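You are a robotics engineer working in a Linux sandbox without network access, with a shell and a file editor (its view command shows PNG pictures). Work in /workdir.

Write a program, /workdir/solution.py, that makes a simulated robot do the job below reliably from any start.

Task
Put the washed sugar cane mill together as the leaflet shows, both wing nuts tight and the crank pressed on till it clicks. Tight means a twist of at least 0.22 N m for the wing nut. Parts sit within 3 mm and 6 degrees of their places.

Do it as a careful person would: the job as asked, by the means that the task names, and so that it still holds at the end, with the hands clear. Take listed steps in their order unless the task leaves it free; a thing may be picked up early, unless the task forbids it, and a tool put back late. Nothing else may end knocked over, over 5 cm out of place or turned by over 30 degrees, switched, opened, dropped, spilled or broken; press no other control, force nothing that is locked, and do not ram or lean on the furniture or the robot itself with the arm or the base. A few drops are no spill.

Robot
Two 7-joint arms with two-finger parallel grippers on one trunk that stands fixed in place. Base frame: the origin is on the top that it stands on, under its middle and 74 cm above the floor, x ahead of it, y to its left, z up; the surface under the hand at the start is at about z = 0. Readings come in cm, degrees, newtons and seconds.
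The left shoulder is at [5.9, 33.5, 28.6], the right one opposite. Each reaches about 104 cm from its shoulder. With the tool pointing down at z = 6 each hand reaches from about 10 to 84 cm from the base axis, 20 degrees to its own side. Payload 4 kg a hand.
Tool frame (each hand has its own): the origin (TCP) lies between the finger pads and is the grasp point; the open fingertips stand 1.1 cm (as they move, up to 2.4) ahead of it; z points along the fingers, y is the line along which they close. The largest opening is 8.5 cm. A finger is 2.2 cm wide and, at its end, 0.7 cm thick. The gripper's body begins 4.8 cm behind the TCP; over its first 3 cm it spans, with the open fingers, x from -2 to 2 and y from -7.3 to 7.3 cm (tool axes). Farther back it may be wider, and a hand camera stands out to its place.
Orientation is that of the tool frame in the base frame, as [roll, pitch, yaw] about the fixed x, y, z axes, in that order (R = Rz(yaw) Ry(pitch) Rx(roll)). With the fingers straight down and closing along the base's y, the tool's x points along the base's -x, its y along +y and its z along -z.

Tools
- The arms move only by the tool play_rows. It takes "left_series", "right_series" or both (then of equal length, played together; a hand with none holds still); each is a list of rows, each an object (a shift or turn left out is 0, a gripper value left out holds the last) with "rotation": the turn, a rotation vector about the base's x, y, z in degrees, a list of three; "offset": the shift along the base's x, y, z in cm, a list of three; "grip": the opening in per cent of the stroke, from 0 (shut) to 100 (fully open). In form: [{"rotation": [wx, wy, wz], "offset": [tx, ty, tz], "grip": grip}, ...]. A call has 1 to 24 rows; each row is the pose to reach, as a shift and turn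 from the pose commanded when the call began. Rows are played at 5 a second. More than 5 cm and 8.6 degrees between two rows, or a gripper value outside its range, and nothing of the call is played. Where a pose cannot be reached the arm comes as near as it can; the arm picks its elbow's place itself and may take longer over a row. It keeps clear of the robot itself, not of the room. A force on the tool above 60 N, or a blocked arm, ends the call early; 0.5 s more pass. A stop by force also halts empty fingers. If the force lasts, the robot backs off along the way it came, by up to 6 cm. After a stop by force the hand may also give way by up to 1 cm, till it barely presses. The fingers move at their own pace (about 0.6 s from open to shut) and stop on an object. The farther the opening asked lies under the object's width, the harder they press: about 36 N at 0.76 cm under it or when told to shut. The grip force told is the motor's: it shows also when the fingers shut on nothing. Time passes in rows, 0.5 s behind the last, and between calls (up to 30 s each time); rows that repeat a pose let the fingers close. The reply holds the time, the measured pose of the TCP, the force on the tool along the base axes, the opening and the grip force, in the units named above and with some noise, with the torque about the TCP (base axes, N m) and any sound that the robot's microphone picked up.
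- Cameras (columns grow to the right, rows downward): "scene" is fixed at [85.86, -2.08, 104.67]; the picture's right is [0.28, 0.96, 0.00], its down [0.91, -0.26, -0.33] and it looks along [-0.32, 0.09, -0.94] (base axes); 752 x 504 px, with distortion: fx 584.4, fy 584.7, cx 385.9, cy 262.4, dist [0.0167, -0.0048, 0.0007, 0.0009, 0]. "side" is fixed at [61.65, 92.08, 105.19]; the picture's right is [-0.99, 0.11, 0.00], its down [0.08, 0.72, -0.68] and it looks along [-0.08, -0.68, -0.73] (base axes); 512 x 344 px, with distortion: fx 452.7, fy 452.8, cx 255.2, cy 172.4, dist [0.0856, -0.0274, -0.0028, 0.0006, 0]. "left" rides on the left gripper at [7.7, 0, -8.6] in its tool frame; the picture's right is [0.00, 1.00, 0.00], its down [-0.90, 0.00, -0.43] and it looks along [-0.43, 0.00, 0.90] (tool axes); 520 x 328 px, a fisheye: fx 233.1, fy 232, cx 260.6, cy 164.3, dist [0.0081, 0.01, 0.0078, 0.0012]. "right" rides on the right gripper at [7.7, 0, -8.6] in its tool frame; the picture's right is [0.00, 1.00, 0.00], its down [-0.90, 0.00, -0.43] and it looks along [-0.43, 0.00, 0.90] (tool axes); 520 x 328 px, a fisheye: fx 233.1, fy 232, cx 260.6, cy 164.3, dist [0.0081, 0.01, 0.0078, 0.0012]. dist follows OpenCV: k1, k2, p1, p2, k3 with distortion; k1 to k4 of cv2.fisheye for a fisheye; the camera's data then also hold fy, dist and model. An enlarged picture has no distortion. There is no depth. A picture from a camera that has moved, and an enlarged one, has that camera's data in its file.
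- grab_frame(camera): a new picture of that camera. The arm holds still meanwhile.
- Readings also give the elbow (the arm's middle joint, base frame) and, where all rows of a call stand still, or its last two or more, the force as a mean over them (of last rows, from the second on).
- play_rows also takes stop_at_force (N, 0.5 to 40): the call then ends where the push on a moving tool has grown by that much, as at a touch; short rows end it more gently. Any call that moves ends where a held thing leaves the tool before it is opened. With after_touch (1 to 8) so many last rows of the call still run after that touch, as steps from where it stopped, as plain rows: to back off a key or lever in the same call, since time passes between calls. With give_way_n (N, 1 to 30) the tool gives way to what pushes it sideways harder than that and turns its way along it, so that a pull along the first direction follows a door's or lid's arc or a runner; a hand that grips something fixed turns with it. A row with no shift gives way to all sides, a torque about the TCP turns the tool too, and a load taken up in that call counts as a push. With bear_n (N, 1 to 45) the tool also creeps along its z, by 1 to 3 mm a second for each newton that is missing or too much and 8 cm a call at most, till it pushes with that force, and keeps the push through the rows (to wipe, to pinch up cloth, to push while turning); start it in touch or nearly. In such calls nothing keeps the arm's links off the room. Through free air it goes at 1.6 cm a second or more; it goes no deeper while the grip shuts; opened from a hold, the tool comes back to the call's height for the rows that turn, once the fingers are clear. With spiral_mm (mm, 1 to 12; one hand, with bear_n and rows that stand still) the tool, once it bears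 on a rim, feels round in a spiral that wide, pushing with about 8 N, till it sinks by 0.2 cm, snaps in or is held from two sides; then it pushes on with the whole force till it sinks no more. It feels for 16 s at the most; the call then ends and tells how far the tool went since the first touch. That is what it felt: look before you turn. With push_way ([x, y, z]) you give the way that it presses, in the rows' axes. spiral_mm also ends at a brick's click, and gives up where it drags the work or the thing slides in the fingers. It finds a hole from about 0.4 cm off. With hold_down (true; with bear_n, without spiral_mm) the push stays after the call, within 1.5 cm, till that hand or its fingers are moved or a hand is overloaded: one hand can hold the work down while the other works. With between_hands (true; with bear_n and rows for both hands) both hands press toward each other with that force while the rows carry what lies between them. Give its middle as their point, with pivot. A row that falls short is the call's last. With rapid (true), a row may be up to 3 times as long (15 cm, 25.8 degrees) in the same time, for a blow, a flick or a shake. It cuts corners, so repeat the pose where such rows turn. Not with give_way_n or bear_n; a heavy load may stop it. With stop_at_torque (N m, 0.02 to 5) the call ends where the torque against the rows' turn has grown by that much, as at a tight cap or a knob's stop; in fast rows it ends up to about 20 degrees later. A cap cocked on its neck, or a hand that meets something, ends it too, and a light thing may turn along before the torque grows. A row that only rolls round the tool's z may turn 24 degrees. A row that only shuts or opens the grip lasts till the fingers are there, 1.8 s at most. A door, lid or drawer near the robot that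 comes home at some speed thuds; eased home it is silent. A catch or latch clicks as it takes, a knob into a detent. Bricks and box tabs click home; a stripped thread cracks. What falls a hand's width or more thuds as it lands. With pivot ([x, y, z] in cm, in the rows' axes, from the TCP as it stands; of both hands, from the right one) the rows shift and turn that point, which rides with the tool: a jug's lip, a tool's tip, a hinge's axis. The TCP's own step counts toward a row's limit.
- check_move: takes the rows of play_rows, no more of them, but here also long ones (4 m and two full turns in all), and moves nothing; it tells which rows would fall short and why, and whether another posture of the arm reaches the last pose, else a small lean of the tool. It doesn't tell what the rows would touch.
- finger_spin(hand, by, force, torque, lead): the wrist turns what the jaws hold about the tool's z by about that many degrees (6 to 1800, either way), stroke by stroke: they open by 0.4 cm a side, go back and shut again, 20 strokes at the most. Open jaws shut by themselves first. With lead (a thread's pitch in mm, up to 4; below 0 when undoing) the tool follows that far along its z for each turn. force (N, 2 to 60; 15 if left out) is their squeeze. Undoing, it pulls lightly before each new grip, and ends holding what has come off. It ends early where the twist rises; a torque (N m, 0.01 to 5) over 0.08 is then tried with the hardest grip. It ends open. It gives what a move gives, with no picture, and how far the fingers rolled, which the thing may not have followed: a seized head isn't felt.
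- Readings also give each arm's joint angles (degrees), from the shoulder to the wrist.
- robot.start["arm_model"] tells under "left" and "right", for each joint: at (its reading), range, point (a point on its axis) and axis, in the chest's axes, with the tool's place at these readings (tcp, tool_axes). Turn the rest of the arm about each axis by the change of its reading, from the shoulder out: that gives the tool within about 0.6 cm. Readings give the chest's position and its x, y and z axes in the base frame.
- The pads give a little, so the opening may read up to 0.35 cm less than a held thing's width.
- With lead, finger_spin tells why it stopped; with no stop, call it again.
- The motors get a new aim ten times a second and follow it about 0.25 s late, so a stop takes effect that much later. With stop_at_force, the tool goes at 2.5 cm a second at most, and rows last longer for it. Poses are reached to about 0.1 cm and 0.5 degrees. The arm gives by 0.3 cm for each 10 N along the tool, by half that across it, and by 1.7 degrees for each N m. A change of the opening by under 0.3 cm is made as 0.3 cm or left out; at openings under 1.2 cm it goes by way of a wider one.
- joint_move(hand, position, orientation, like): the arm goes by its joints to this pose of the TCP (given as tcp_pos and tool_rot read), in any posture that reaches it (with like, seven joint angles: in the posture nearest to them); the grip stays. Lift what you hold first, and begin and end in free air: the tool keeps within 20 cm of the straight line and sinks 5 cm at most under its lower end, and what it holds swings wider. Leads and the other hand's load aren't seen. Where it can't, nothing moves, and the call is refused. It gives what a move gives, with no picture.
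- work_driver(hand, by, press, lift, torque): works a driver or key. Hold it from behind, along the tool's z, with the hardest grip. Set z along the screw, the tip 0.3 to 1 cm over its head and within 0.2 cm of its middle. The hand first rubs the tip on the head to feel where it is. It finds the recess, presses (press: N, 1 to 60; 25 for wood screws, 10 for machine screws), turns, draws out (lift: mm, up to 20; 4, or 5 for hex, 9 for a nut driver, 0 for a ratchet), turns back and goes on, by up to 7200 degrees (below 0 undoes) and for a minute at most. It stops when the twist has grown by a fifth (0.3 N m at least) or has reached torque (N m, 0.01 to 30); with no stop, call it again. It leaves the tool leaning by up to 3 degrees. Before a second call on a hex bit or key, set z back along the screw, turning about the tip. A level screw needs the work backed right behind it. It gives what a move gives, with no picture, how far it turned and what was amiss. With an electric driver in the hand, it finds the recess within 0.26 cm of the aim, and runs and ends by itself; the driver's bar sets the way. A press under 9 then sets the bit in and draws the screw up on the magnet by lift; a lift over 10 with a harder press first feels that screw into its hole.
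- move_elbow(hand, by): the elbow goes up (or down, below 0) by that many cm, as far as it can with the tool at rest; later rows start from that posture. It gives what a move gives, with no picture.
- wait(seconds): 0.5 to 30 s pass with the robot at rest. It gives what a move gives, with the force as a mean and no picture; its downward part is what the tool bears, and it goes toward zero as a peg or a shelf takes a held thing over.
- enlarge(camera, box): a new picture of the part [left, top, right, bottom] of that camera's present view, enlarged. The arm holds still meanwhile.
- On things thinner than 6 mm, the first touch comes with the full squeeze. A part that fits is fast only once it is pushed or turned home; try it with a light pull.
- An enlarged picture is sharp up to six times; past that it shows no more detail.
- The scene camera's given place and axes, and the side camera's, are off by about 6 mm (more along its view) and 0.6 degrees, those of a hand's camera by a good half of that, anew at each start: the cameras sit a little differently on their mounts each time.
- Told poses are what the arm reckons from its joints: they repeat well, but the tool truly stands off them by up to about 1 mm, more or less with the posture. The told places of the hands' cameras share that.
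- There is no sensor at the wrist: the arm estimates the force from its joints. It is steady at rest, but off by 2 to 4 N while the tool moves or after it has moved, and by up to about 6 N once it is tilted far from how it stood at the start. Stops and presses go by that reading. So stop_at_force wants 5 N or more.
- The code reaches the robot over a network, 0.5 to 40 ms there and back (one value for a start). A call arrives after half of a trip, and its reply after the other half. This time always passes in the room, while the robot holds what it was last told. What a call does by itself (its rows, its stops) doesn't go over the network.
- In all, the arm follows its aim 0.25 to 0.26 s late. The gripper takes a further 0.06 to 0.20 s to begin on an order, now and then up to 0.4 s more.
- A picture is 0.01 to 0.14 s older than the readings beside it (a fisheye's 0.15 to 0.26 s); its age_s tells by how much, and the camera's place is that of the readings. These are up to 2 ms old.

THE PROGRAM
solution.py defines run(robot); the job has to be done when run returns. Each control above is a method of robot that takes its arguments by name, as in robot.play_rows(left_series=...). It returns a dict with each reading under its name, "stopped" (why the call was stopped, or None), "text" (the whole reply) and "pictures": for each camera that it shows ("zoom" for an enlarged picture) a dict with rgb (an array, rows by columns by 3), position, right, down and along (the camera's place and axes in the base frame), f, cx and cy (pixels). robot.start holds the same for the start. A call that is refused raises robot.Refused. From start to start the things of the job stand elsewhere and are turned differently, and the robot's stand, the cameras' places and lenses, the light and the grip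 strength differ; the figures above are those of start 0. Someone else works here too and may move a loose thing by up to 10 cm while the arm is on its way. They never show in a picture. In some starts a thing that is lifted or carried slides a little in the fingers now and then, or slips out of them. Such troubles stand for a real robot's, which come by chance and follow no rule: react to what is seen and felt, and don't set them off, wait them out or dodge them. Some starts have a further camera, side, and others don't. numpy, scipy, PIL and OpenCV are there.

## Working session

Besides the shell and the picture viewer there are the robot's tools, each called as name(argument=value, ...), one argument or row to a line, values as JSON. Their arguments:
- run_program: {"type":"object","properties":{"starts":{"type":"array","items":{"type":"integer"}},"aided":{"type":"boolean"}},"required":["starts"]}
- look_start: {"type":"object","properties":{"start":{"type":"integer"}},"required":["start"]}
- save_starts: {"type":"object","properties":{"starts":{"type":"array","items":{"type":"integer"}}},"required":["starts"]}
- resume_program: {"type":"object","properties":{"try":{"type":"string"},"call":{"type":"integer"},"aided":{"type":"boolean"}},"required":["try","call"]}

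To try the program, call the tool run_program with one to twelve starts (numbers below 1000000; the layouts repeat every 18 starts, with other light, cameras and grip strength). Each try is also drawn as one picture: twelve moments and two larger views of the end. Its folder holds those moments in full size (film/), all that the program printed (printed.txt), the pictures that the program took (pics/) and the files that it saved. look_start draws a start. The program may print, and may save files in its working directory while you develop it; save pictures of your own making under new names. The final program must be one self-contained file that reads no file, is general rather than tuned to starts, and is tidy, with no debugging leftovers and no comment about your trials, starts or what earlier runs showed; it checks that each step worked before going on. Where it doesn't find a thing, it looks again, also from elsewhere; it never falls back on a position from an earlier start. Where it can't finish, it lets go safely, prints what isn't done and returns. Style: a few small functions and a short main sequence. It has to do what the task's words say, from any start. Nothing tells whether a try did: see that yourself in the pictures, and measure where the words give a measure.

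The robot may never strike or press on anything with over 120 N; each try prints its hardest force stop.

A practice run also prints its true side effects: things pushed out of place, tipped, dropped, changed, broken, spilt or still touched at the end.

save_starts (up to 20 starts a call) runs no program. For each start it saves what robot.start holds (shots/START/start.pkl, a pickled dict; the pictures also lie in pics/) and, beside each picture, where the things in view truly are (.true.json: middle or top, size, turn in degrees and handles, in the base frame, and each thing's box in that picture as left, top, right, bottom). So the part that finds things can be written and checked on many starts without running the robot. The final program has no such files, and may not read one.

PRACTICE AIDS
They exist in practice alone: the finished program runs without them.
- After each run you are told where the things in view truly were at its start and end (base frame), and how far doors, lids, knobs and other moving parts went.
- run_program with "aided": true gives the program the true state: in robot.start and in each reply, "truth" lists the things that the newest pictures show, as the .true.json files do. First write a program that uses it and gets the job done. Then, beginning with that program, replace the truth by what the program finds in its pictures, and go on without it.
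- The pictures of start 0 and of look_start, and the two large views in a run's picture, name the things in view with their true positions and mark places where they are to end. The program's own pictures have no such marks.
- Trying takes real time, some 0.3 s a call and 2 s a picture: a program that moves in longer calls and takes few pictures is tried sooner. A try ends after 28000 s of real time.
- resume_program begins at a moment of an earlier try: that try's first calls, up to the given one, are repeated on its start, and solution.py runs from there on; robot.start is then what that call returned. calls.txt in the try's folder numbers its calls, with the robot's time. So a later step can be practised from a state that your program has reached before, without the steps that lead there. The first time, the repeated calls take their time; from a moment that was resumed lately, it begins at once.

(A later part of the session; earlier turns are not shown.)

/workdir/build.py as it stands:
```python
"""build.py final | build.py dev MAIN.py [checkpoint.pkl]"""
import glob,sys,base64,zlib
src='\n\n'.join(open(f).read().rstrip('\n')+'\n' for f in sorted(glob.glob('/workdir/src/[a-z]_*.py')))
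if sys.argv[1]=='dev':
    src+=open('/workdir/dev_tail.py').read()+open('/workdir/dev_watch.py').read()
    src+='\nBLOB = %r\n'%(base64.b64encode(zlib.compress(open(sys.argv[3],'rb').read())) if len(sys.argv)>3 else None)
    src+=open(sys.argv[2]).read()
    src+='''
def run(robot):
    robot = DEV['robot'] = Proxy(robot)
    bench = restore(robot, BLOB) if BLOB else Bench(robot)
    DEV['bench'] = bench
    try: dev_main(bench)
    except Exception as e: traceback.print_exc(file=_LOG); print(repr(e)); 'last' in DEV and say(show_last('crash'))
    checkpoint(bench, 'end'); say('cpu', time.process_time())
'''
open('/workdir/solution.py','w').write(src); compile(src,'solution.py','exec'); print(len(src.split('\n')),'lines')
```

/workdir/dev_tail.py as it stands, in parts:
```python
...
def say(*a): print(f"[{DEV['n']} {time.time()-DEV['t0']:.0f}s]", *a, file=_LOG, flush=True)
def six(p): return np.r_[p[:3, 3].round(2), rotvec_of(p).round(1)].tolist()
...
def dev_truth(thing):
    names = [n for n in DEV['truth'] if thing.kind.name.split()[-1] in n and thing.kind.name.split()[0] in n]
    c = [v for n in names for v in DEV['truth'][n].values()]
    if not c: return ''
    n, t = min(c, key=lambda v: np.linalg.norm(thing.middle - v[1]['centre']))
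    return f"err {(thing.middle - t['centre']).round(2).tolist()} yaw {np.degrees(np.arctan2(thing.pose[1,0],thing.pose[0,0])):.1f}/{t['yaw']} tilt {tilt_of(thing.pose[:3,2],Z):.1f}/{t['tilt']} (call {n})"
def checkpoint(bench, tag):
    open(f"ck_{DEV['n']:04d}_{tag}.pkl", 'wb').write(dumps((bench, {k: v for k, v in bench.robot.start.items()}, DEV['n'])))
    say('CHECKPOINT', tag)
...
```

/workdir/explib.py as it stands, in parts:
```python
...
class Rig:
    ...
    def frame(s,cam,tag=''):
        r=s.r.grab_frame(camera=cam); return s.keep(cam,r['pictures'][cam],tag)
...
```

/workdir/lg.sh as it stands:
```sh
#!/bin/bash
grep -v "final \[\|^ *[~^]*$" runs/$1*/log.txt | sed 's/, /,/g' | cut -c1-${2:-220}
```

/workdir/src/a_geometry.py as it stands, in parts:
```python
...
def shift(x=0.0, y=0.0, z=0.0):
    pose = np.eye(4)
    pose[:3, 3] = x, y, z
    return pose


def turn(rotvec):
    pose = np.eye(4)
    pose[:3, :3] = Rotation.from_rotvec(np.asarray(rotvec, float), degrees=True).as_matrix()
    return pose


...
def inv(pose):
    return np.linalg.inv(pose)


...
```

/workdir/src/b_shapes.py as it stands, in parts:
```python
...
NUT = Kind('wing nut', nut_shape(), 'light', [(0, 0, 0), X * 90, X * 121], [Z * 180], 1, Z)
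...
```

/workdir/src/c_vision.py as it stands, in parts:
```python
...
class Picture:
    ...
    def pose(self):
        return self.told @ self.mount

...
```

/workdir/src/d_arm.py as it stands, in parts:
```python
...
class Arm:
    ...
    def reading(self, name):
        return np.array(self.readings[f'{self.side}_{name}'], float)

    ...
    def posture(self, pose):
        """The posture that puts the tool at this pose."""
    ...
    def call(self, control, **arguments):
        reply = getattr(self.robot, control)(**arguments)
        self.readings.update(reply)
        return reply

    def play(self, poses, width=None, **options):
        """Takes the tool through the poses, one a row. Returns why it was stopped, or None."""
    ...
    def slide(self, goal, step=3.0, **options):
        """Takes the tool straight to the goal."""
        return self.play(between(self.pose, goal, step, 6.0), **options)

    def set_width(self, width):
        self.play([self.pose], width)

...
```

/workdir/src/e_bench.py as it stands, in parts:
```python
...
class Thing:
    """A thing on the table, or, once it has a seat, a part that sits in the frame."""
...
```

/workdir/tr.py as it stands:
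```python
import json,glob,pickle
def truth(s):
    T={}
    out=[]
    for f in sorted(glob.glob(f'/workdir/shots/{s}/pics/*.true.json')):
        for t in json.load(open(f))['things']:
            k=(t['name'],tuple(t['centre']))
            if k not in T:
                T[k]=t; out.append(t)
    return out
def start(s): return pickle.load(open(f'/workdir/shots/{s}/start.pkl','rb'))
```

```bash
cd /workdir && ./lg.sh 021 200
```

```text
[329 3s] start [-5.17,5.67,14.3,0.6,0.0,179.9] F [-1.6,-0.8,0.2] T [-0.05,-0.38,0.07] w 0.38 32.3 roll 30.0 459.9
[329 3s] [-0.07,-0.01,-0.02,0.0,0.4,0.1]
[330 5s] stroke0 [-5.17,5.67,14.28,-0.1,-0.4,119.8] F [-2.5,1.5,0.1] T [0.02,-0.22,0.03] w 0.38 33.1 roll 90.0 462.3
[331 8s] stroke0 [-5.19,5.66,14.26,0.0,0.2,60.3] F [-4.1,2.6,0.4] T [-0.02,-0.52,0.08] w 0.38 32.4 roll 149.0 464.6
[336 11s] err [0.02,0.0,-0.14] yaw -17.1/163.0 tilt 0.0/0 (call 336)
[337 13s]   regrip [-5.2,5.65,14.27,-0.0,-0.0,-119.9] F [-2.0,-0.2,1.3] T [-0.07,-0.35,0.04] w 0.38 32.4 roll -31.0 471.6
[337 13s] CHECKPOINT k0
[338 16s] stroke1 [-5.2,5.67,14.26,0.0,0.5,179.9] F [-1.6,-1.6,0.9] T [0.25,-0.37,0.21] w 0.38 32.0 roll 29.0 473.9
[339 18s] stroke1 [-5.2,5.69,14.24,-0.1,0.1,119.9] F [-0.9,-0.1,2.6] T [-0.02,-0.1,0.02] w 0.38 32.2 roll 90.0 476.3
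[340 21s] stroke1 [-5.16,5.69,14.22,-0.3,-0.1,60.0] F [-1.7,1.8,3.2] T [-0.02,-0.2,0.02] w 0.38 32.1 roll 149.0 478.6
[345 26s] err [0.11,0.02,0.02] yaw -17.4/-17.0 tilt 0.0/0 (call 345)
[346 27s]   regrip [-5.21,5.6,14.29,-0.0,-0.0,-120.1] F [-1.8,-0.6,0.5] T [0.02,-0.31,0.06] w 0.38 32.5 roll -30.0 486.4
[346 27s] CHECKPOINT k1
[347 29s] stroke2 [-5.22,5.67,14.27,0.0,0.3,179.9] F [-2.1,0.8,2.5] T [0.04,-0.45,0.1] w 0.38 32.7 roll 30.0 488.7
[348 32s] stroke2 [-5.22,5.72,14.25,0.0,0.0,119.7] F [-1.5,-0.3,5.1] T [0.13,-0.29,0.05] w 0.38 31.8 roll 90.0 491.1
[349 35s] stroke2 [-5.14,5.74,14.22,-0.0,-0.1,60.2] F [-4.2,2.0,7.0] T [0.12,-0.23,-0.09] w 0.38 32.8 roll 149.0 493.4
[354 39s] err [-0.01,-0.08,-0.15] yaw -17.4/163.0 tilt 0.2/0 (call 354)
[355 40s]   regrip [-5.21,5.64,14.11,0.3,-0.1,-120.1] F [-2.1,1.3,0.3] T [0.02,-0.28,0.07] w 0.38 32.2 roll -30.0 501.2
[355 40s] CHECKPOINT k2
[356 41s] stroke3 [-5.21,5.64,14.1,0.1,-0.2,-139.8] F [1.0,-1.1,-0.5] T [0.17,-0.36,0.05] w 0.38 32.5 roll -11.0 502.3
[357 42s] stroke3 [-5.23,5.66,14.1,-0.0,-0.0,-160.1] F [3.0,-0.9,-0.6] T [0.12,-0.08,0.23] w 0.38 32.1 roll 10.0 503.5
[358 43s] stroke3 [-5.23,5.66,14.09,0.0,0.2,179.9] F [1.0,0.1,0.0] T [0.02,-0.28,0.12] w 0.38 32.7 roll 30.0 504.6
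[359 44s] stroke3 [-5.22,5.68,14.09,0.0,0.0,160.1] F [2.5,-2.4,-1.4] T [0.16,-0.48,-0.03] w 0.38 32.3 roll 49.0 505.8
[360 46s] stroke3 [-5.21,5.69,14.08,0.0,0.0,139.8] F [2.7,-1.3,2.0] T [-0.12,-0.35,0.02] w 0.38 32.3 roll 70.0 506.9
[361 48s] stroke3 [-5.21,5.7,14.08,-0.1,-0.2,120.1] F [4.1,0.8,-0.4] T [-0.17,0.07,0.06] w 0.38 32.3 roll 89.0 508.1
[362 49s] stroke3 [-5.2,5.7,14.09,-0.1,-0.2,99.8] F [-1.8,-0.3,-2.0] T [0.03,-0.6,0.0] w 0.38 32.8 roll 110.0 509.3
[363 51s] stroke3 [-5.19,5.68,14.09,-0.2,-0.1,79.9] F [0.2,-2.1,-3.5] T [0.34,-0.14,-0.01] w 0.38 32.3 roll 130.0 510.4
[364 53s] stroke3 [-5.19,5.69,14.08,0.2,0.1,60.0] F [-1.8,-1.3,-2.0] T [0.07,-0.31,0.08] w 0.38 32.3 roll 150.0 512.3
[369 57s] err [0.03,0.01,-0.09] yaw -17.4/-17.0 tilt 0.0/0 (call 369)
[370 58s]   regrip [-5.18,5.67,14.09,-0.0,-0.0,-120.1] F [-1.2,-3.0,-0.8] T [0.33,-0.33,-0.05] w 0.38 32.3 roll -30.0 520.5
[370 58s] CHECKPOINT k3
[371 60s] stroke4 [-5.17,5.66,14.09,0.1,0.0,-140.2] F [-1.8,0.4,-0.7] T [0.27,-0.47,0.01] w 0.38 32.7 roll -10.0 521.7
[372 61s] stroke4 [-5.17,5.65,14.08,-0.1,-0.3,-160.1] F [-0.5,1.8,1.1] T [0.26,-0.31,0.14] w 0.38 32.2 roll 10.0 522.9
[373 63s] stroke4 [-5.17,5.68,14.07,0.1,0.6,-179.9] F [-1.4,1.5,-0.2] T [0.16,-0.45,0.06] w 0.38 32.9 roll 30.0 524.0
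[374 64s] stroke4 [-5.17,5.65,14.07,-0.3,0.2,160.1] F [-2.4,7.3,0.4] T [-0.22,-0.22,0.01] w 0.38 32.2 roll 49.0 525.2
[375 66s] stroke4 [-5.17,5.65,14.06,0.0,0.1,140.0] F [-2.0,4.2,1.4] T [0.37,-0.37,0.08] w 0.38 32.5 roll 70.0 526.3
[376 67s] stroke4 [-5.16,5.66,14.05,-0.1,-0.5,120.1] F [-0.4,4.4,2.4] T [0.14,-0.22,0.03] w 0.38 32.5 roll 90.0 527.4
[377 68s] stroke4 [-5.18,5.66,14.04,0.2,-0.1,99.8] F [-3.0,7.3,1.3] T [0.15,-0.44,0.04] w 0.38 32.3 roll 110.0 528.6
[378 70s] stroke4 [-5.18,5.66,14.04,-0.1,-0.1,80.2] F [-1.3,4.9,2.5] T [0.35,-0.24,0.06] w 0.38 32.4 roll 129.0 529.7
[379 72s] stroke4 [-5.18,5.66,14.03,0.1,-0.2,59.7] F [-0.6,7.5,2.2] T [0.11,-0.11,0.04] w 0.38 32.5 roll 150.0 530.9
[384 77s] err [-0.02,-0.07,-0.09] yaw -17.7/162.0 tilt 0.1/0 (call 384)
[385 78s]   regrip [-5.19,5.65,14.07,-0.1,-0.2,-120.0] F [-0.7,1.2,0.1] T [0.13,-0.26,-0.02] w 0.38 32.9 roll -31.0 539.2
[385 78s] CHECKPOINT k4
[386 80s] stroke5 [-5.19,5.66,14.07,0.1,0.0,-139.9] F [-2.7,3.2,2.0] T [0.06,-0.31,-0.02] w 0.38 32.8 roll -11.0 540.4
[387 82s] stroke5 [-5.18,5.66,14.06,0.3,-0.2,-160.0] F [-1.4,3.7,1.5] T [-0.05,-0.15,0.13] w 0.38 32.7 roll 9.0 541.5
[388 83s] stroke5 [-5.18,5.66,14.05,0.1,0.1,-180.0] F [-2.4,3.2,3.0] T [0.2,-0.38,0.08] w 0.38 32.7 roll 30.0 542.7
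[389 85s] stroke5 [-5.19,5.66,14.04,-0.1,-0.4,159.8] F [-1.7,1.7,2.5] T [0.26,-0.45,0.09] w 0.38 32.6 roll 50.0 543.8
[390 86s] stroke5 [-5.19,5.64,14.04,0.1,-0.0,139.8] F [-0.8,3.3,4.1] T [0.15,-0.3,0.0] w 0.38 32.8 roll 70.0 544.9
[391 88s] stroke5 [-5.18,5.66,14.03,-0.1,-0.1,120.1] F [-2.3,5.3,3.9] T [0.04,-0.14,0.13] w 0.38 32.1 roll 89.0 546.1
[392 90s] stroke5 [-5.19,5.66,14.02,-0.1,-0.1,100.1] F [-2.2,4.9,3.8] T [0.12,-0.42,-0.05] w 0.38 32.5 roll 109.0 547.2
[393 91s] stroke5 [-5.19,5.65,14.01,-0.1,-0.1,80.0] F [-3.0,5.8,8.5] T [-0.01,-0.52,0.02] w 0.38 32.3 roll 130.0 548.4
[394 92s] stroke5 [-5.2,5.66,14.0,-0.0,0.0,59.9] F [-1.1,6.4,5.9] T [0.17,-0.27,0.1] w 0.38 32.1 roll 150.0 549.5
[399 96s] err [0.02,-0.04,-0.09] yaw -17.6/-17.0 tilt 0.3/0 (call 399)
[400 97s]   regrip [-5.18,5.67,13.98,0.3,0.2,-120.3] F [0.8,-0.6,0.5] T [0.24,-0.03,-0.04] w 0.38 32.6 roll -30.0 557.4
[400 97s] CHECKPOINT k5
[401 99s] stroke6 [-5.19,5.67,13.98,-0.1,0.2,-139.5] F [-0.7,2.4,0.3] T [0.16,-0.26,0.0] w 0.38 32.5 roll -11.0 558.5
[402 100s] stroke6 [-5.18,5.67,13.97,0.2,-0.1,-160.1] F [-0.6,1.5,1.3] T [0.21,-0.16,0.01] w 0.38 32.5 roll 10.0 559.7
[403 101s] stroke6 [-5.19,5.67,13.97,-0.0,-0.0,-179.9] F [-1.4,2.8,0.1] T [0.15,-0.24,-0.15] w 0.38 32.3 roll 29.0 560.8
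[404 103s] stroke6 [-5.18,5.68,13.96,-0.1,-0.4,159.6] F [-1.7,4.6,0.7] T [0.23,-0.4,-0.03] w 0.38 32.5 roll 50.0 562.2
[405 104s] stroke6 [-5.18,5.67,13.95,-0.1,0.1,140.2] F [-2.5,5.3,2.0] T [0.03,-0.38,-0.03] w 0.38 32.2 roll 69.0 563.3
[406 106s] stroke6 [-5.19,5.67,13.95,0.0,0.0,120.1] F [-2.9,5.6,1.6] T [0.09,-0.3,-0.01] w 0.38 32.0 roll 89.0 564.5
[407 108s] stroke6 [-5.18,5.69,13.94,0.1,-0.2,99.6] F [-2.5,8.4,2.6] T [0.1,-0.03,0.17] w 0.38 32.4 roll 110.0 565.6
[408 109s] stroke6 [-5.18,5.68,13.93,0.1,-0.2,80.3] F [-1.4,7.1,2.2] T [0.14,-0.18,0.07] w 0.38 31.9 roll 129.0 566.7
[409 111s] stroke6 [-5.18,5.69,13.93,0.1,-0.2,60.0] F [-1.5,7.2,1.2] T [0.15,-0.15,0.13] w 0.38 32.6 roll 150.0 567.9
[414 115s] err [-0.02,-0.1,-0.14] yaw -17.4/163.0 tilt 0.1/0 (call 414)
[415 116s]   regrip [-5.16,5.69,13.88,-0.1,-0.2,-120.0] F [-0.1,0.9,-2.1] T [0.25,-0.23,0.06] w 0.38 32.5 roll -31.0 575.8
[415 116s] CHECKPOINT k6
[416 117s] stroke7 [-5.14,5.69,13.88,0.2,-0.3,-140.2] F [-3.4,4.1,0.9] T [-0.1,-0.26,0.01] w 0.38 32.3 roll -10.0 576.9
[417 119s] stroke7 [-5.14,5.69,13.87,0.3,0.5,-159.8] F [-4.3,3.2,-0.5] T [0.41,-0.1,0.05] w 0.38 32.3 roll 10.0 578.0
[418 121s] stroke7 [-5.14,5.68,13.87,-0.5,0.0,179.7] F [-2.6,7.3,0.1] T [0.12,0.06,0.11] w 0.38 32.4 roll 30.0 579.2
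[419 122s] stroke7 [-5.15,5.67,13.86,0.1,-0.2,160.2] F [-2.6,5.9,0.4] T [0.32,-0.14,0.25] w 0.38 32.2 roll 49.0 580.3
[420 124s] stroke7 [-5.16,5.67,13.85,-0.1,-0.4,140.0] F [-5.8,8.8,-0.8] T [0.22,-0.3,0.04] w 0.38 32.5 roll 70.0 581.5
[421 126s] stroke7 [-5.16,5.66,13.85,-0.1,-0.4,119.7] F [-5.0,7.8,-3.2] T [0.32,-0.21,0.1] w 0.38 32.3 roll 90.0 582.6
[422 128s] stroke7 [-5.17,5.66,13.84,0.2,-0.1,100.4] F [-5.3,8.4,-2.8] T [0.41,-0.33,0.05] w 0.38 32.6 roll 109.0 583.8
[423 129s] stroke7 [-5.18,5.67,13.84,0.2,-0.2,79.8] F [-6.0,9.0,-1.9] T [0.54,-0.36,0.09] w 0.38 32.9 roll 130.0 584.9
[424 131s] stroke7 [-5.18,5.67,13.83,0.2,-0.3,60.1] F [-5.0,8.1,-1.7] T [0.56,-0.19,0.03] w 0.38 32.5 roll 150.0 586.0
[429 135s] err [0.03,-0.06,-0.11] yaw -17.8/-17.0 tilt 0.4/0 (call 429)
[430 136s]   regrip [-5.2,5.64,13.86,0.1,0.3,-120.5] F [-0.9,-0.8,-1.1] T [0.31,-0.2,-0.02] w 0.38 32.3 roll -30.0 593.9
[430 136s] CHECKPOINT k7
[431 138s] stroke8 [-5.21,5.64,13.85,0.1,-0.2,-139.6] F [2.4,-0.4,1.4] T [0.13,-0.12,0.09] w 0.38 32.3 roll -11.0 595.1
[432 139s] stroke8 [-5.21,5.65,13.85,0.2,-0.1,-160.5] F [2.1,0.9,0.0] T [0.03,-0.28,0.02] w 0.38 33.1 roll 10.0 596.3
[433 141s] stroke8 [-5.21,5.67,13.84,-0.1,0.0,179.9] F [2.9,0.2,-0.8] T [0.07,-0.18,0.0] w 0.38 32.1 roll 30.0 597.6
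[434 142s] stroke8 [-5.21,5.68,13.84,-0.0,-0.1,160.3] F [1.4,0.0,0.5] T [0.15,-0.44,0.06] w 0.38 32.3 roll 49.0 598.7
[435 143s] stroke8 [-5.19,5.69,13.81,-0.0,-0.1,139.7] F [1.8,-0.3,0.0] T [0.37,-0.37,0.1] w 0.38 32.1 roll 70.0 599.9
[436 145s] stroke8 [-5.18,5.69,13.81,-0.0,0.2,120.1] F [3.0,-0.7,-0.5] T [0.1,-0.18,-0.08] w 0.38 32.6 roll 89.0 601.0
[437 147s] stroke8 [-5.16,5.7,13.8,-0.2,-0.4,100.0] F [1.1,2.2,1.0] T [0.32,-0.3,0.13] w 0.38 32.6 roll 110.0 602.1
[438 149s] stroke8 [-5.15,5.71,13.79,-0.1,-0.1,80.2] F [-0.3,1.3,-1.4] T [0.2,-0.22,0.01] w 0.38 32.1 roll 129.0 603.3
[439 151s] stroke8 [-5.13,5.7,13.79,-0.0,-0.4,59.7] F [-1.7,4.0,-0.6] T [0.09,-0.23,-0.06] w 0.38 32.7 roll 150.0 604.4
[444 155s] err [-0.02,-0.05,-0.07] yaw -17.5/162.0 tilt 0.0/0 (call 444)
[445 156s]   regrip [-5.16,5.7,13.88,0.1,-0.1,-120.1] F [-2.5,2.7,-0.8] T [-0.03,-0.24,0.08] w 0.38 32.1 roll -30.0 612.7
[445 156s] CHECKPOINT k8
[446 158s] stroke9 [-5.15,5.69,13.86,0.0,-0.1,-139.9] F [-5.3,2.5,2.1] T [-0.01,-0.59,0.07] w 0.38 32.2 roll -11.0 613.9
[447 160s] stroke9 [-5.15,5.69,13.86,0.1,0.4,-159.9] F [-5.5,3.6,1.6] T [0.33,-0.31,0.01] w 0.38 32.4 roll 10.0 615.0
[448 162s] stroke9 [-5.14,5.68,13.85,-0.2,-0.3,179.7] F [-5.9,6.6,3.7] T [0.15,-0.02,-0.05] w 0.38 31.8 roll 30.0 616.2
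[449 165s] stroke9 [-5.15,5.64,13.84,-0.1,0.2,160.1] F [-4.6,7.4,4.4] T [-0.06,-0.21,0.08] w 0.38 32.4 roll 49.0 617.3
[450 167s] stroke9 [-5.14,5.61,13.84,-0.2,-0.5,140.0] F [-6.3,10.3,6.3] T [0.08,-0.13,-0.04] w 0.38 32.3 roll 70.0 618.5
[451 168s] stroke9 [-5.16,5.59,13.83,0.2,0.1,119.9] F [-4.7,8.5,7.9] T [0.44,-0.11,0.0] w 0.38 32.2 roll 90.0 619.6
[452 170s] stroke9 [-5.16,5.6,13.82,0.1,-0.1,99.9] F [-4.5,10.4,6.7] T [0.33,-0.14,-0.03] w 0.38 32.1 roll 110.0 620.8
[453 172s] stroke9 [-5.18,5.6,13.82,0.1,-0.1,80.3] F [-4.1,10.3,8.6] T [0.33,-0.2,0.04] w 0.38 32.6 roll 129.0 621.9
[454 174s] stroke9 [-5.19,5.61,13.81,-0.0,-0.1,59.8] F [-3.8,13.1,9.5] T [0.11,-0.3,0.03] w 0.38 32.2 roll 150.0 623.0
[459 180s] err [0.08,-0.05,-0.11] yaw -17.4/-17.0 tilt 0.3/0 (call 459)
[460 181s]   regrip [-5.21,5.63,13.77,0.1,0.3,-120.1] F [-1.2,0.3,-0.9] T [0.03,-0.2,0.04] w 0.38 32.1 roll -30.0 631.0
[460 181s] CHECKPOINT k9
[461 182s] wait [-5.21,5.63,13.77,0.1,0.3,-120.1] F [-1.1,0.6,-1.0] T [0.04,-0.22,0.05] w 0.38 32.7 roll -30.0 632.0
[462 182s] more [-5.21,5.63,13.77,0.1,0.3,-123.3] F [0.7,0.6,-0.6] T [-0.1,-0.09,-0.1] w 0.38 32.3 roll -27.0 632.7
[463 184s] wait [-5.21,5.63,13.77,0.1,0.3,-123.3] F [0.6,0.3,-0.6] T [-0.11,-0.08,-0.12] w 0.38 32.0 roll -27.0 633.8
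[464 185s] more [-5.21,5.63,13.77,0.1,0.3,-126.3] F [-2.5,-1.4,-0.8] T [0.11,-0.42,-0.12] w 0.38 32.8 roll -24.0 634.5
[465 187s] wait [-5.21,5.63,13.77,0.1,0.3,-126.3] F [-2.5,-1.5,-1.0] T [0.13,-0.42,-0.13] w 0.38 32.7 roll -24.0 635.5
[466 188s] more [-5.21,5.63,13.77,0.1,0.3,-129.4] F [-0.9,-1.5,-0.2] T [0.13,-0.05,-0.16] w 0.38 32.5 roll -21.0 636.3
[467 189s] wait [-5.21,5.63,13.77,0.1,0.3,-129.4] F [-0.8,-1.5,-0.3] T [0.13,-0.04,-0.17] w 0.38 31.9 roll -21.0 637.3
[468 191s] more [-5.22,5.63,13.77,0.1,0.2,-132.4] F [-3.1,-0.2,0.2] T [-0.05,-0.42,-0.05] w 0.38 32.2 roll -18.0 638.1
[469 192s] wait [-5.22,5.63,13.77,0.1,0.2,-132.4] F [-3.0,-0.3,0.0] T [-0.06,-0.43,-0.05] w 0.38 31.9 roll -18.0 639.1
[470 193s] more [-5.22,5.63,13.77,0.1,0.2,-135.2] F [-0.4,-1.3,-0.3] T [0.11,-0.05,-0.1] w 0.38 31.8 roll -15.0 639.8
[471 195s] wait [-5.21,5.63,13.77,0.2,0.2,-135.2] F [-0.4,-1.3,-0.4] T [0.08,-0.04,-0.11] w 0.38 32.8 roll -15.0 640.9
[472 195s] more [-5.22,5.64,13.76,0.1,0.2,-138.3] F [-1.9,-0.9,-0.2] T [0.02,-0.38,0.01] w 0.38 32.9 roll -12.0 641.6
[473 196s] open [-5.21,5.62,13.77,0.1,0.2,-138.3] F [-2.0,-0.4,-0.2] T [0.03,-0.37,-0.02] w 4.87 0.0 roll -12.0 642.8
[474 197s] err [0.07,-0.03,-0.1] yaw -35.6/-36.0 tilt 0.1/0 (call 474)
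[474 197s] CHECKPOINT end
[474 197s] cpu 2.049604227
```

```bash
cd /workdir && python3 -c "
import tr
for t in tr.truth(4): print(t)
" | cut -c1-260; ls runs/021_start4 runs/021_start4/pics | head -50
```

```text
{'name': 'blue mill frame', 'centre': [52.2, -6.7, 7.6], 'size': [15.0, 18.5, 15.2], 'yaw': 102.0, 'tilt': 0, 'foot_top_z': [0.0, 15.2], 'box': [56, 101, 190, 211]}
{'name': 'juice pan', 'centre': [50.5, -40.3, 1.9], 'size': [8.2, 15.0, 2.2], 'yaw': 90.0, 'tilt': 0, 'foot_top_z': [0.8, 3.0], 'box': [5, 123, 49, 188]}
{'name': 'sieve plate', 'centre': [58.0, -27.0, 2.9], 'size': [7.4, 0.3, 4.2], 'yaw': 90.0, 'tilt': 0, 'foot_top_z': [0.8, 5.0], 'box': [51, 183, 74, 196]}
{'name': 'grooved lower roller', 'centre': [47.5, 25.5, 2.8], 'size': [4.0, 4.0, 12.6], 'yaw': 179.0, 'tilt': 90, 'foot_top_z': [0.8, 4.8], 'box': [278, 126, 356, 151]}
{'name': 'fluted drive roller', 'centre': [40.0, 26.9, 2.8], 'size': [4.0, 4.0, 15.4], 'yaw': -180.0, 'tilt': 90, 'foot_top_z': [0.8, 4.8], 'box': [278, 78, 378, 108]}
{'name': 'brass bearing block', 'centre': [54.3, -46.8, 1.6], 'size': [1.8, 2.4, 3.2], 'yaw': 79.0, 'tilt': 0, 'foot_top_z': [0.0, 3.2], 'box': [12, 167, 21, 177]}
{'name': 'brass bearing block', 'centre': [52.3, -24.7, 2.4], 'size': [1.8, 2.4, 3.2], 'yaw': 112.0, 'tilt': 0, 'foot_top_z': [0.8, 4.0]}
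{'name': 'blue top plate', 'centre': [38.8, -28.2, 1.6], 'size': [13.2, 5.6, 2.3], 'yaw': 137.0, 'tilt': 4, 'foot_top_z': [-0.1, 3.3], 'box': [23, 64, 65, 140]}
{'name': 'wing nut', 'centre': [55.3, 31.5, 1.6], 'size': [3.6, 1.6, 2.2], 'yaw': -87.0, 'tilt': 90, 'foot_top_z': [0.8, 2.4], 'box': [334, 171, 353, 186]}
{'name': 'wing nut', 'centre': [56.9, 41.3, 0.8], 'size': [3.6, 1.6, 2.2], 'yaw': 154.0, 'tilt': 90, 'foot_top_z': [0.0, 1.6], 'box': [379, 175, 393, 190]}
{'name': 'mill crank', 'centre': [59.1, 22.3, 2.1], 'size': [10.1, 2.6, 8.6], 'yaw': 180.0, 'tilt': 90, 'foot_top_z': [0.8, 3.4], 'box': [268, 172, 319, 222]}
{'name': 'long dark parts board', 'centre': [51.0, 26.5, 0.8], 'size': [23.0, 30.0, 1.6], 'yaw': 90.0, 'tilt': 0, 'foot_top_z': [0.0, 1.6], 'box': [251, 63, 393, 223]}
{'name': 'wide dark parts board', 'centre': [50.5, -32.5, 0.9], 'size': [26.0, 24.0, 1.8], 'yaw': 90.0, 'tilt': 0, 'foot_top_z': [0.0, 1.8], 'box': [3, 91, 106, 202]}
{'name': 'cane mill leaflet', 'centre': [19.2, -6.0, 13.3], 'size': [42.0, 19.3, 26.5], 'yaw': 91.0, 'tilt': 0, 'foot_top_z': [0.0, 26.5], 'box': [-7, -111, 255, 74]}
runs/021_start4:
calls.txt
ck_0337_k0.pkl
ck_0346_k1.pkl
ck_0355_k2.pkl
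ck_0370_k3.pkl
ck_0385_k4.pkl
ck_0400_k5.pkl
ck_0415_k6.pkl
ck_0430_k7.pkl
ck_0445_k8.pkl
ck_0460_k9.pkl
ck_0474_end.pkl
film
film.png
log.txt
pics
printed.txt
solution.py

runs/021_start4/pics:
380_left.json
380_left.png
390_left.json
390_left.png
399_left.json
399_left.png
415_left.json
415_left.png
431_left.json
431_left.png
446_left.json
446_left.png
462_left.json
462_left.png
478_left.json
478_left.png
493_left.json
493_left.png
509_left.json
509_left.png
524_left.json
524_left.png
```

View /workdir/runs/021_start4/film.png

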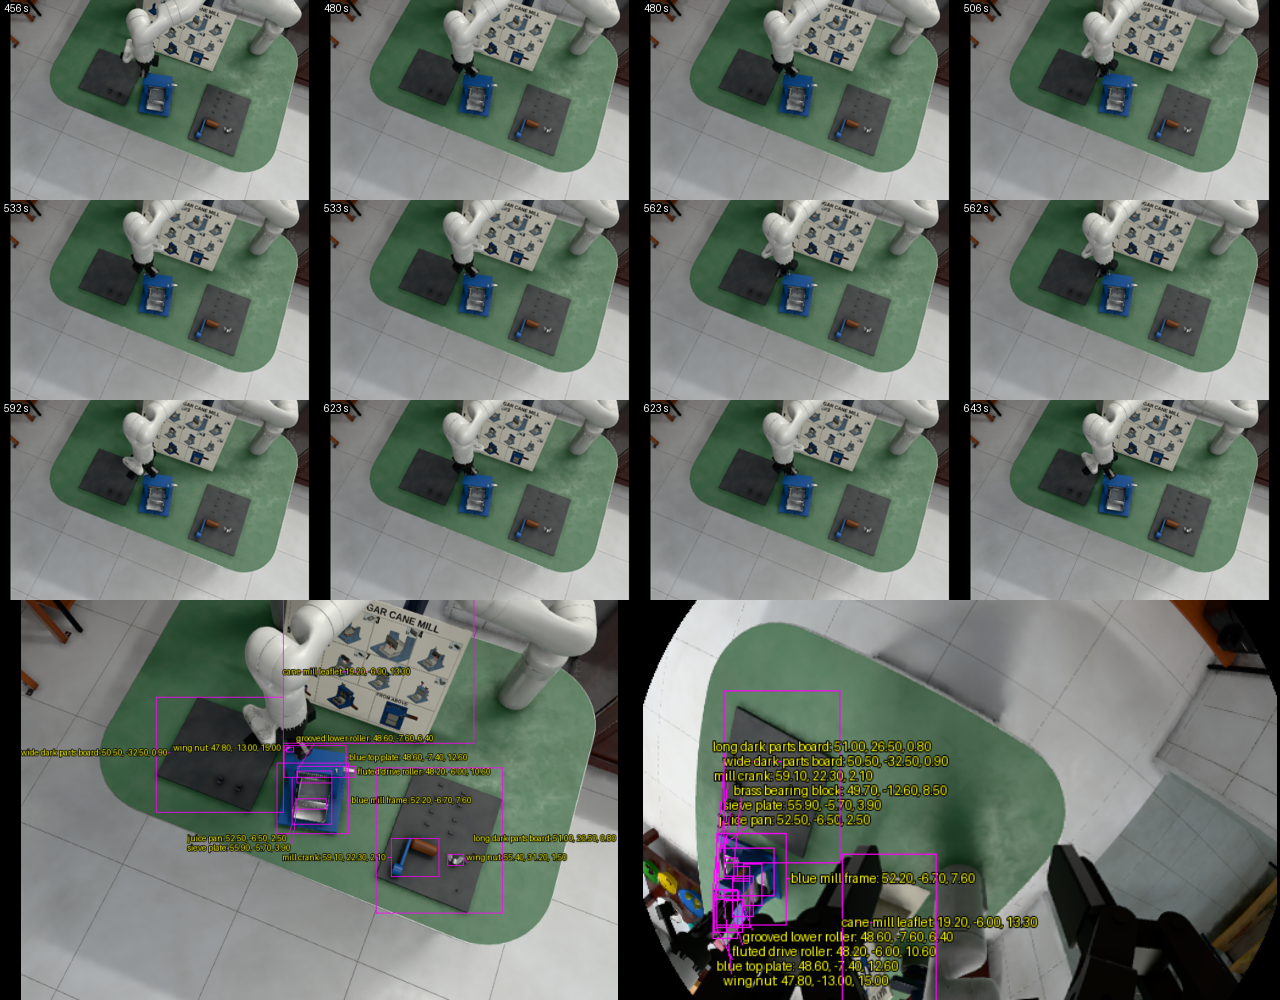

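```bash
cd /workdir && cat > /tmp/m.py <<'E'
def dev_main(bench):
    arm=bench.left; r=bench.robot; thing=arm.held
    def st(tag): say(tag,six(inv(bench.frame.pose)@arm.pose@arm.in_hand),'F',arm.reading('wrist_force').tolist(),'T',arm.reading('wrist_torque').tolist(),'w',arm.width,arm.reading('gripper_force'),'roll',arm.posture(arm.pose).round()[5],arm.readings['time_s'])
    st('start')
    base=arm.pose
    for k in range(8):
        p=arm.pose
        s=arm.play([p@shift(z=0.05*(i+1)/23)@turn(Z*180*(i+1)/23) for i in range(23)],stop_at_torque=0.4); st(f'stroke{k}')
        if s: break
        arm.set_width(4.8); p=arm.pose
        arm.play([p@turn(Z*-22.5*(i+1)) for i in range(8)],rapid=True)
        arm.slide(base@shift(z=0.05*(k+1)))
        r.grab_frame(camera='left'); say(dev_truth(Thing(NUT,arm.pose@arm.in_hand)))
        arm.set_width(0); st('  regrip'); checkpoint(bench,f'k{k}')
    arm.call('wait',seconds=0.5); st('wait')
    r.grab_frame(camera='left'); say(dev_truth(Thing(NUT,arm.pose@arm.in_hand)))
    arm.set_width(1.5); st('open'); arm.set_width(0); st('shut')
    for i in range(14):
        arm.play([arm.pose@turn(Z*3)]*3); st('more')
        if i%3==2: r.grab_frame(camera='left'); say(dev_truth(Thing(NUT,arm.pose@arm.in_hand)),dev_truth(bench.frame))
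    arm.set_width(4.8);st('open'); r.grab_frame(camera='left'); say(dev_truth(Thing(NUT,arm.pose@arm.in_hand)))
E
python3 build.py dev /tmp/m.py runs/021_start4/ck_0460_k9.pkl
```

```text
1478 lines
```

resume_program(
  try="021_start4",
  call=460,
  aided=true,
)

```text
start 4: the program ran to its end; ended at 682 s after 41 calls; force stops 0; side effects: none; picture: runs/022_start4/film.png
truly, at the start (base frame, cm): blue mill frame middle [52.2, -6.7, 7.6], turned 102.0 degrees; juice pan middle [50.5, -40.3, 1.9], turned 90.0 degrees; sieve plate middle [58.0, -27.0, 2.9], turned 90.0 degrees; grooved lower roller middle [47.5, 25.5, 2.8], turned 179.0 degrees; fluted drive roller middle [40.0, 26.9, 2.8], turned -180.0 degrees; brass bearing block middle [54.3, -46.8, 1.6], turned 79.0 degrees; brass bearing block middle [52.3, -24.7, 2.4], turned 112.0 degrees; blue top plate middle [38.8, -28.2, 1.6], turned 137.0 degrees; wing nut middle [55.3, 31.5, 1.6], turned -87.0 degrees; wing nut middle [56.9, 41.3, 0.8], turned 154.0 degrees; mill crank middle [59.1, 22.3, 2.1], turned 180.0 degrees; long dark parts board middle [51.0, 26.5, 0.8], turned 90.0 degrees; wide dark parts board middle [50.5, -32.5, 0.9], turned 90.0 degrees; cane mill leaflet middle [19.2, -6.0, 13.3], turned 91.0 degrees
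truly, at the end (base frame, cm): blue mill frame middle [52.2, -6.7, 7.6], turned 102.0 degrees; juice pan middle [52.5, -6.5, 2.5], turned 102.0 degrees; sieve plate middle [55.9, -5.7, 3.9], turned 102.0 degrees; grooved lower roller middle [48.6, -7.6, 6.4], turned 13.0 degrees; fluted drive roller middle [48.2, -6.0, 10.6], turned 12.0 degrees; brass bearing block middle [49.7, -12.6, 8.5], turned 102.0 degrees; blue top plate middle [48.6, -7.4, 12.6], turned -77.0 degrees; wing nut middle [55.4, 31.2, 1.5], turned -87.0 degrees; wing nut middle [47.8, -13.0, 14.9], turned -138.0 degrees; mill crank middle [59.1, 22.3, 2.1], turned 180.0 degrees; wide dark parts board middle [50.5, -32.5, 0.9], turned 90.0 degrees; cane mill leaflet middle [19.2, -6.0, 13.3], turned 91.0 degrees; long dark parts board middle [51.0, 26.5, 0.8], turned 90.0 degrees
```

```bash
cd /workdir && ./lg.sh 022 200
```

```text
[460 179s] start [-5.21,5.63,13.78,0.1,0.3,-120.1] F [-1.2,0.3,-0.9] T [0.03,-0.2,0.04] w 0.38 32.3 roll -30.0 631.0
[462 188s] stroke0 [-5.14,5.7,13.73,0.5,-0.2,59.9] F [-4.5,2.4,1.8] T [0.02,-0.28,0.07] w 0.38 32.2 roll 150.0 636.7
[467 193s] err [0.08,0.04,-0.14] yaw -17.6/163.0 tilt 0.5/0 (call 467)
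[468 195s]   regrip [-5.21,5.63,13.76,0.1,0.6,-120.0] F [-1.0,-3.9,1.5] T [0.17,-0.13,0.05] w 0.38 32.4 roll -30.0 644.6
[468 195s] CHECKPOINT k0
[470 205s] stroke1 [-5.17,5.69,13.72,0.5,-0.2,59.8] F [-7.3,1.3,2.3] T [0.04,-0.23,0.11] w 0.38 32.1 roll 150.0 650.3
[475 210s] err [0.1,0.05,-0.07] yaw -17.8/-18.0 tilt 0.4/0 (call 475)
[476 211s]   regrip [-5.23,5.59,13.71,0.1,0.5,-120.5] F [2.1,-3.6,-0.7] T [0.15,0.0,0.04] w 0.38 32.7 roll -30.0 658.0
[476 211s] CHECKPOINT k1
[477 214s]     play_rows stopped in row 13 (left hand): the torque grew by the amount asked; the commanded pose is now the measured one
[477 214s] stroke2 [-5.24,5.71,13.69,0.2,-0.2,143.1] F [-1.2,-1.2,0.1] T [0.08,-0.1,-0.06] w 0.38 32.1 roll 67.0 661.8
[478 216s] wait [-5.24,5.71,13.69,0.2,-0.2,143.2] F [-1.1,-0.8,0.2] T [0.15,-0.12,-0.07] w 0.38 32.3 roll 66.0 662.8
[479 216s] err [0.0,-0.08,-0.08] yaw -114.1/-114.0 tilt 0.2/0 (call 479)
[480 217s] open [-5.24,5.71,13.69,0.2,-0.2,143.2] F [-0.7,-0.7,0.3] T [0.15,-0.13,-0.03] w 1.47 0.0 roll 66.0 663.8
[481 219s] shut [-5.24,5.71,13.68,0.2,-0.2,143.2] F [-0.6,-0.6,0.1] T [0.16,-0.13,-0.03] w 0.38 32.4 roll 66.0 664.9
[482 221s] more [-5.24,5.71,13.69,0.2,-0.2,141.2] F [-0.5,-1.2,0.4] T [0.11,-0.2,0.36] w 0.45 32.8 roll 68.0 666.1
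[483 222s] more [-5.24,5.71,13.69,0.3,-0.2,138.2] F [-0.9,0.3,0.3] T [-0.03,-0.17,0.48] w 0.45 32.3 roll 72.0 667.2
[484 224s] more [-5.23,5.72,13.69,0.3,-0.3,135.5] F [-2.7,-0.5,0.1] T [-0.2,-0.42,0.45] w 0.45 32.7 roll 74.0 668.4
[485 225s] err [-0.01,-0.07,-0.08] yaw -121.8/-120.0 tilt 0.3/0 (call 485) err [0.02,-0.02,0.16] yaw 102.7/103.0 tilt 0.0/0 (call 485)
[486 226s] more [-5.23,5.71,13.69,0.3,-0.1,132.7] F [-0.6,-0.1,-0.5] T [-0.12,-0.22,0.52] w 0.49 33.0 roll 77.0 669.5
[487 227s] more [-5.22,5.71,13.69,0.3,-0.1,129.6] F [-1.8,-0.9,0.4] T [0.09,-0.39,0.68] w 0.53 33.3 roll 80.0 670.7
[488 228s] more [-5.21,5.71,13.69,0.3,-0.2,126.7] F [-1.7,-0.1,1.0] T [-0.04,-0.3,0.62] w 0.56 34.2 roll 83.0 671.8
[489 229s] err [-0.01,-0.05,-0.08] yaw -130.6/-126.0 tilt 0.3/0 (call 489) err [0.02,-0.02,0.16] yaw 102.7/103.0 tilt 0.0/0 (call 489)
[490 230s] more [-5.22,5.71,13.69,0.5,-0.1,123.7] F [-1.0,-0.1,-1.2] T [-0.18,-0.27,0.72] w 0.59 33.5 roll 86.0 673.0
[491 232s] more [-5.21,5.7,13.69,0.5,-0.1,121.0] F [-0.9,-0.8,-1.1] T [0.0,-0.24,0.81] w 0.63 34.4 roll 89.0 674.2
[492 233s] more [-5.2,5.7,13.69,0.5,-0.1,117.6] F [-1.2,-1.3,1.0] T [0.1,-0.18,0.88] w 0.73 35.5 roll 92.0 675.3
[493 234s] err [-0.0,-0.04,-0.08] yaw -139.7/-132.0 tilt 0.4/0 (call 493) err [0.02,-0.02,0.16] yaw 102.7/102.0 tilt 0.0/0 (call 493)
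[494 235s] more [-5.2,5.7,13.69,0.5,-0.3,114.9] F [-0.7,1.5,-0.4] T [0.28,0.05,0.82] w 0.77 36.0 roll 95.0 676.5
[495 237s] more [-5.2,5.7,13.69,0.6,-0.2,111.9] F [-1.4,-1.6,0.3] T [0.23,-0.35,0.83] w 0.84 35.8 roll 98.0 677.6
[496 238s] more [-5.21,5.7,13.69,0.3,0.1,108.8] F [-1.2,-0.5,-0.4] T [-0.21,-0.14,0.82] w 0.91 35.8 roll 101.0 678.8
[497 239s] err [-0.0,-0.04,-0.08] yaw -148.5/-135.0 tilt 0.3/0 (call 497) err [0.02,-0.02,0.16] yaw 102.7/102.0 tilt 0.0/0 (call 497)
[498 240s] more [-5.2,5.7,13.69,0.2,-0.1,105.9] F [-3.3,1.2,2.1] T [0.23,-0.44,0.77] w 1.01 36.2 roll 104.0 680.0
[499 241s] more [-5.19,5.7,13.69,0.2,-0.3,102.9] F [-2.8,1.9,0.7] T [0.15,-0.28,0.89] w 1.08 36.2 roll 107.0 681.1
[500 241s] open [-5.24,5.72,13.69,0.1,-0.2,101.3] F [1.2,-1.3,-0.1] T [0.21,0.06,0.06] w 4.83 0.0 roll 108.0 682.2
[501 242s] err [-0.01,-0.08,-0.08] yaw -156.0/-138.0 tilt 0.2/0 (call 501)
[501 242s] CHECKPOINT end
[501 242s] cpu 1.806336653
```

```bash
cd /workdir && ./lg.sh 017 200 | tail -32; ./lg.sh 018 200 | tail -22
```

```text
[199 83s]    see_frame ['frame'] moved [0.06,0.01,0.02,0.1,-0.0,-0.2] share 0.86 fig 11 
[199 84s]    see_held ['bearing block'] moved [0.02,-0.01,-0.02,-0.0,-0.0,0.0] share 0.82 fig 12 err [0.01,-0.02,0.04] yaw 102.7/103.0 tilt 0.1/1 (call 199)
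[202 87s]    see_frame ['frame'] moved [0.02,-0.0,0.01,0.1,0.0,-0.1] share 0.88 fig 13 
[202 87s]    see_held ['bearing block'] moved [0.01,-0.01,-0.02,-0.0,-0.0,-0.0] share 0.8 fig 14 err [0.02,0.0,0.06] yaw 102.7/103.0 tilt 0.1/1 (call 202)
[204 90s] let go at [5.18,3.83,12.54,-0.0,0.5,-0.2] force [-2.0,2.7,-0.5]
[206 91s] CHECKPOINT block
[213 98s] sightings drive roller [(2.28,0.59),(1.85,0.52),(1.06,0.29),(1.06,0.3),(1.01,0.3),(0.88,0.25)] err [-0.08,-0.0,-0.01] yaw 90.8/-178.0 tilt 0.0/90 (call 213)
[213 99s] plan drive roller left grip [0.3,0.0,1.38,0.0,180.0,0.0] final True pick [-10.0,38.0,113.0,-3.0,41.0,82.0] put [-43.0,47.0,71.0,0.0,63.0,34.0] [48.55,-7.53,10.56]
[218 104s]    take ['drive roller'] moved [0.03,0.01,-0.09,-0.0,-0.0,-0.1] share 0.55 fig 16 err [-0.05,0.0,-0.1] yaw 90.7/-178.0 tilt 12.0/90 (call 218)
[223 109s]    see_held ['drive roller'] moved [-0.08,-0.01,0.0,-0.0,1.0,0.0] share 0.52 fig 17 err [-0.03,0.03,-0.14] yaw 90.9/-95.0 tilt 11.8/90 (call 223)
[224 110s] taken drive roller width 4.03 force 35.9 [-2.6,1.0,-5.4] in hand [0.05,-0.01,-0.0,0.0,1.0,-0.0]
[228 117s]    see_frame ['frame'] moved [0.01,-0.08,0.04,-0.1,-0.0,0.2] share 0.86 fig 18 
[228 117s]    see_held ['drive roller'] moved [-0.01,0.03,0.13,-0.0,2.7,0.0] share 0.63 fig 19 err [-0.01,-0.04,-0.02] yaw 102.7/19.0 tilt 2.3/89 (call 226)
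[231 120s]    see_frame ['frame'] moved [0.0,0.01,0.04,-0.1,0.0,-0.1] share 0.88 fig 20 
[231 120s]    see_held ['drive roller'] moved [-0.01,0.0,-0.05,-0.0,-0.9,0.1] share 0.66 fig 21 err [-0.06,-0.01,-0.1] yaw 102.3/29.0 tilt 0.7/86 (call 231)
[233 122s]     play_rows stopped in row 7 (left hand): FORCE
[235 135s]     play_rows the left tool went since the first touch: [-0.08,0.2,-0.27] stopped in row 3 (left hand): it sank and bears again,or is held from two sides; the commanded pose is now the meas
[235 135s] let go at [0.26,3.79,10.48,0.2,0.8,1.5] force [-2.4,1.2,-3.4]
[237 136s] CHECKPOINT roller
[244 144s] sightings top plate [(3.21,0.94),(3.21,0.94),(3.21,0.93),(0.51,0.09),(0.43,0.11),(0.38,0.05)] err [-0.04,0.04,0.21] yaw 137.5/137.0 tilt 4.9/4 (call 244)
[244 145s] plan top plate right grip [0.25,0.0,1.67,179.0,0.0,-18.8] final True pick [4.0,34.0,123.0,10.0,29.0,38.0] put [38.0,38.0,85.0,-12.0,63.0,-59.0] [48.57,-7.58,13.04]
[249 149s]    take ['top plate'] moved [0.05,0.05,-0.12,0.7,-0.7,0.1] share 0.65 fig 23 err [0.02,0.08,0.09] yaw -42.5/137.0 tilt 4.9/4 (call 249)
[254 153s]    see_held ['top plate'] moved [-0.03,-0.02,-0.01,-0.0,-0.2,-0.2] share 0.75 fig 24 err [-0.06,-0.03,0.09] yaw -42.5/137.0 tilt 4.7/4 (call 254)
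[255 154s] taken top plate width 5.6 force 35.8 [-1.3,2.3,-7.5] in hand [0.03,-0.02,0.01,0.1,-0.2,0.2]
[260 162s]    see_frame ['frame'] moved [0.01,-0.02,0.02,-0.0,0.0,0.1] share 0.74 fig 25 
[260 162s]    see_held ['top plate'] moved [0.01,-0.01,-0.04,-0.0,-0.2,-0.0] share 0.72 fig 26 err [0.05,-0.07,-0.02] yaw 102.4/-78.0 tilt 0.3/0 (call 257)
[263 165s]    see_frame ['frame'] moved [0.02,-0.01,0.03,-0.0,0.0,-0.1] share 0.62 fig 27 
[263 165s]    see_held ['top plate'] moved [0.0,-0.0,-0.0,-0.0,-0.0,-0.0] share 0.73 fig 28 err [0.07,-0.17,0.08] yaw 102.8/-77.0 tilt 0.2/0 (call 263)
[265 168s] let go at [0.07,3.78,12.92,0.0,0.2,0.3] force [-1.8,0.9,-3.8]
[267 170s] CHECKPOINT plate
[267 170s] CHECKPOINT end
[267 170s] cpu 16.074337093
[288 100s]    take ['wing nut'] moved [0.0,-0.01,0.04,0.2,-0.2,-0.0] share 0.71 fig 3 err [0.01,-0.05,-0.07] yaw 153.9/154.0 tilt 90.2/90 (call 288)
[292 102s] taken wing nut width 3.6 force 35.5 [-1.4,-1.1,0.6] in hand [0.0,0.0,0.0,0.0,-0.0,0.0]
[297 109s] let go at [51.06,-11.58,-0.04,-0.3,-0.1,-102.6] z -0.02 force [-1.1,-3.8,5.2]
[299 110s] CHECKPOINT down
[304 114s] sightings wing nut [(2.43,0.72),(1.22,0.41),(1.11,0.34),(1.07,0.33),(1.06,0.31),(1.02,0.31)] err [0.05,-0.06,0.01] yaw 0.9/1.0 tilt 0.4/0 (call 304)
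[304 114s] plan wing nut left grip 0 final True pick [15.0,43.0,99.0,-1.0,39.0,15.0] put [-48.0,49.0,55.0,-0.0,76.0,30.0] [47.86,-13.13,14.03]
[309 118s]    take ['wing nut'] moved [-0.02,0.01,-0.03,0.6,0.3,-0.3] share 0.7 fig 5 err [0.03,-0.05,-0.02] yaw 0.7/1.0 tilt 0.4/0 (call 309)
[314 122s]    held ['wing nut'] moved [0.03,0.01,-0.0,0.0,-0.0,0.0] share 0.46 fig 6 err [-0.01,-0.08,-0.07] yaw 0.7/1.0 tilt 0.5/0 (call 314)
[314 122s]    held ['wing nut'] moved [-0.23,0.02,0.48,-0.0,-0.3,-0.0] share 0.62 fig 7 err [0.15,0.01,0.01] yaw 0.7/1.0 tilt 0.6/0 (call 296)
[315 123s] taken wing nut width 0.38 force 31.8 [-0.8,0.6,-0.8] in hand [0.24,0.02,-0.48,0.0,-0.3,0.0]
[320 130s]    see_frame ['frame'] moved [-0.05,0.09,0.02,0.0,0.0,0.1] share 0.86 fig 8 
[320 131s]    held ['wing nut'] moved [0.0,-0.01,0.02,-0.0,0.0,0.0] share 0.63 fig 9 err [-0.09,-0.22,0.25] yaw -77.4/-77.0 tilt 0.4/1 (call 316)
[320 131s]    held ['wing nut'] moved [0.17,-0.01,-0.31,-0.0,-0.3,0.0] share 0.72 fig 10 err [-0.02,-0.06,0.12] yaw -77.4/-77.0 tilt 0.6/0 (call 320)
[323 133s]    see_frame ['frame'] moved [-0.01,0.01,0.01,0.0,0.0,0.0] share 0.84 fig 11 
[323 133s]    held ['wing nut'] moved [0.0,-0.01,-0.0,-0.0,0.0,0.0] share 0.72 fig 12 err [0.04,-0.19,0.34] yaw -77.4/-77.0 tilt 0.2/1 (call 321)
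[323 133s]    held ['wing nut'] moved [0.14,-0.01,-0.26,-0.0,0.3,0.0] share 0.71 fig 13 err [0.01,-0.06,0.08] yaw -77.4/-77.0 tilt 0.3/1 (call 321)
[324 134s] CHECKPOINT above
[325 135s]     play_rows stopped in row 4 (left hand): FORCE
[325 135s] [-5.16,5.68,15.59,-0.1,-0.3,179.9] [-0.8 -0.5  0.6] [-47.  48.  55.  -0.  77.  30.]
[327 137s] err [0.01,-0.1,0.22] yaw -77.4/-77.0 tilt 0.2/1 (call 321)
[327 137s] CHECKPOINT end
[327 137s] cpu 10.598039929
```

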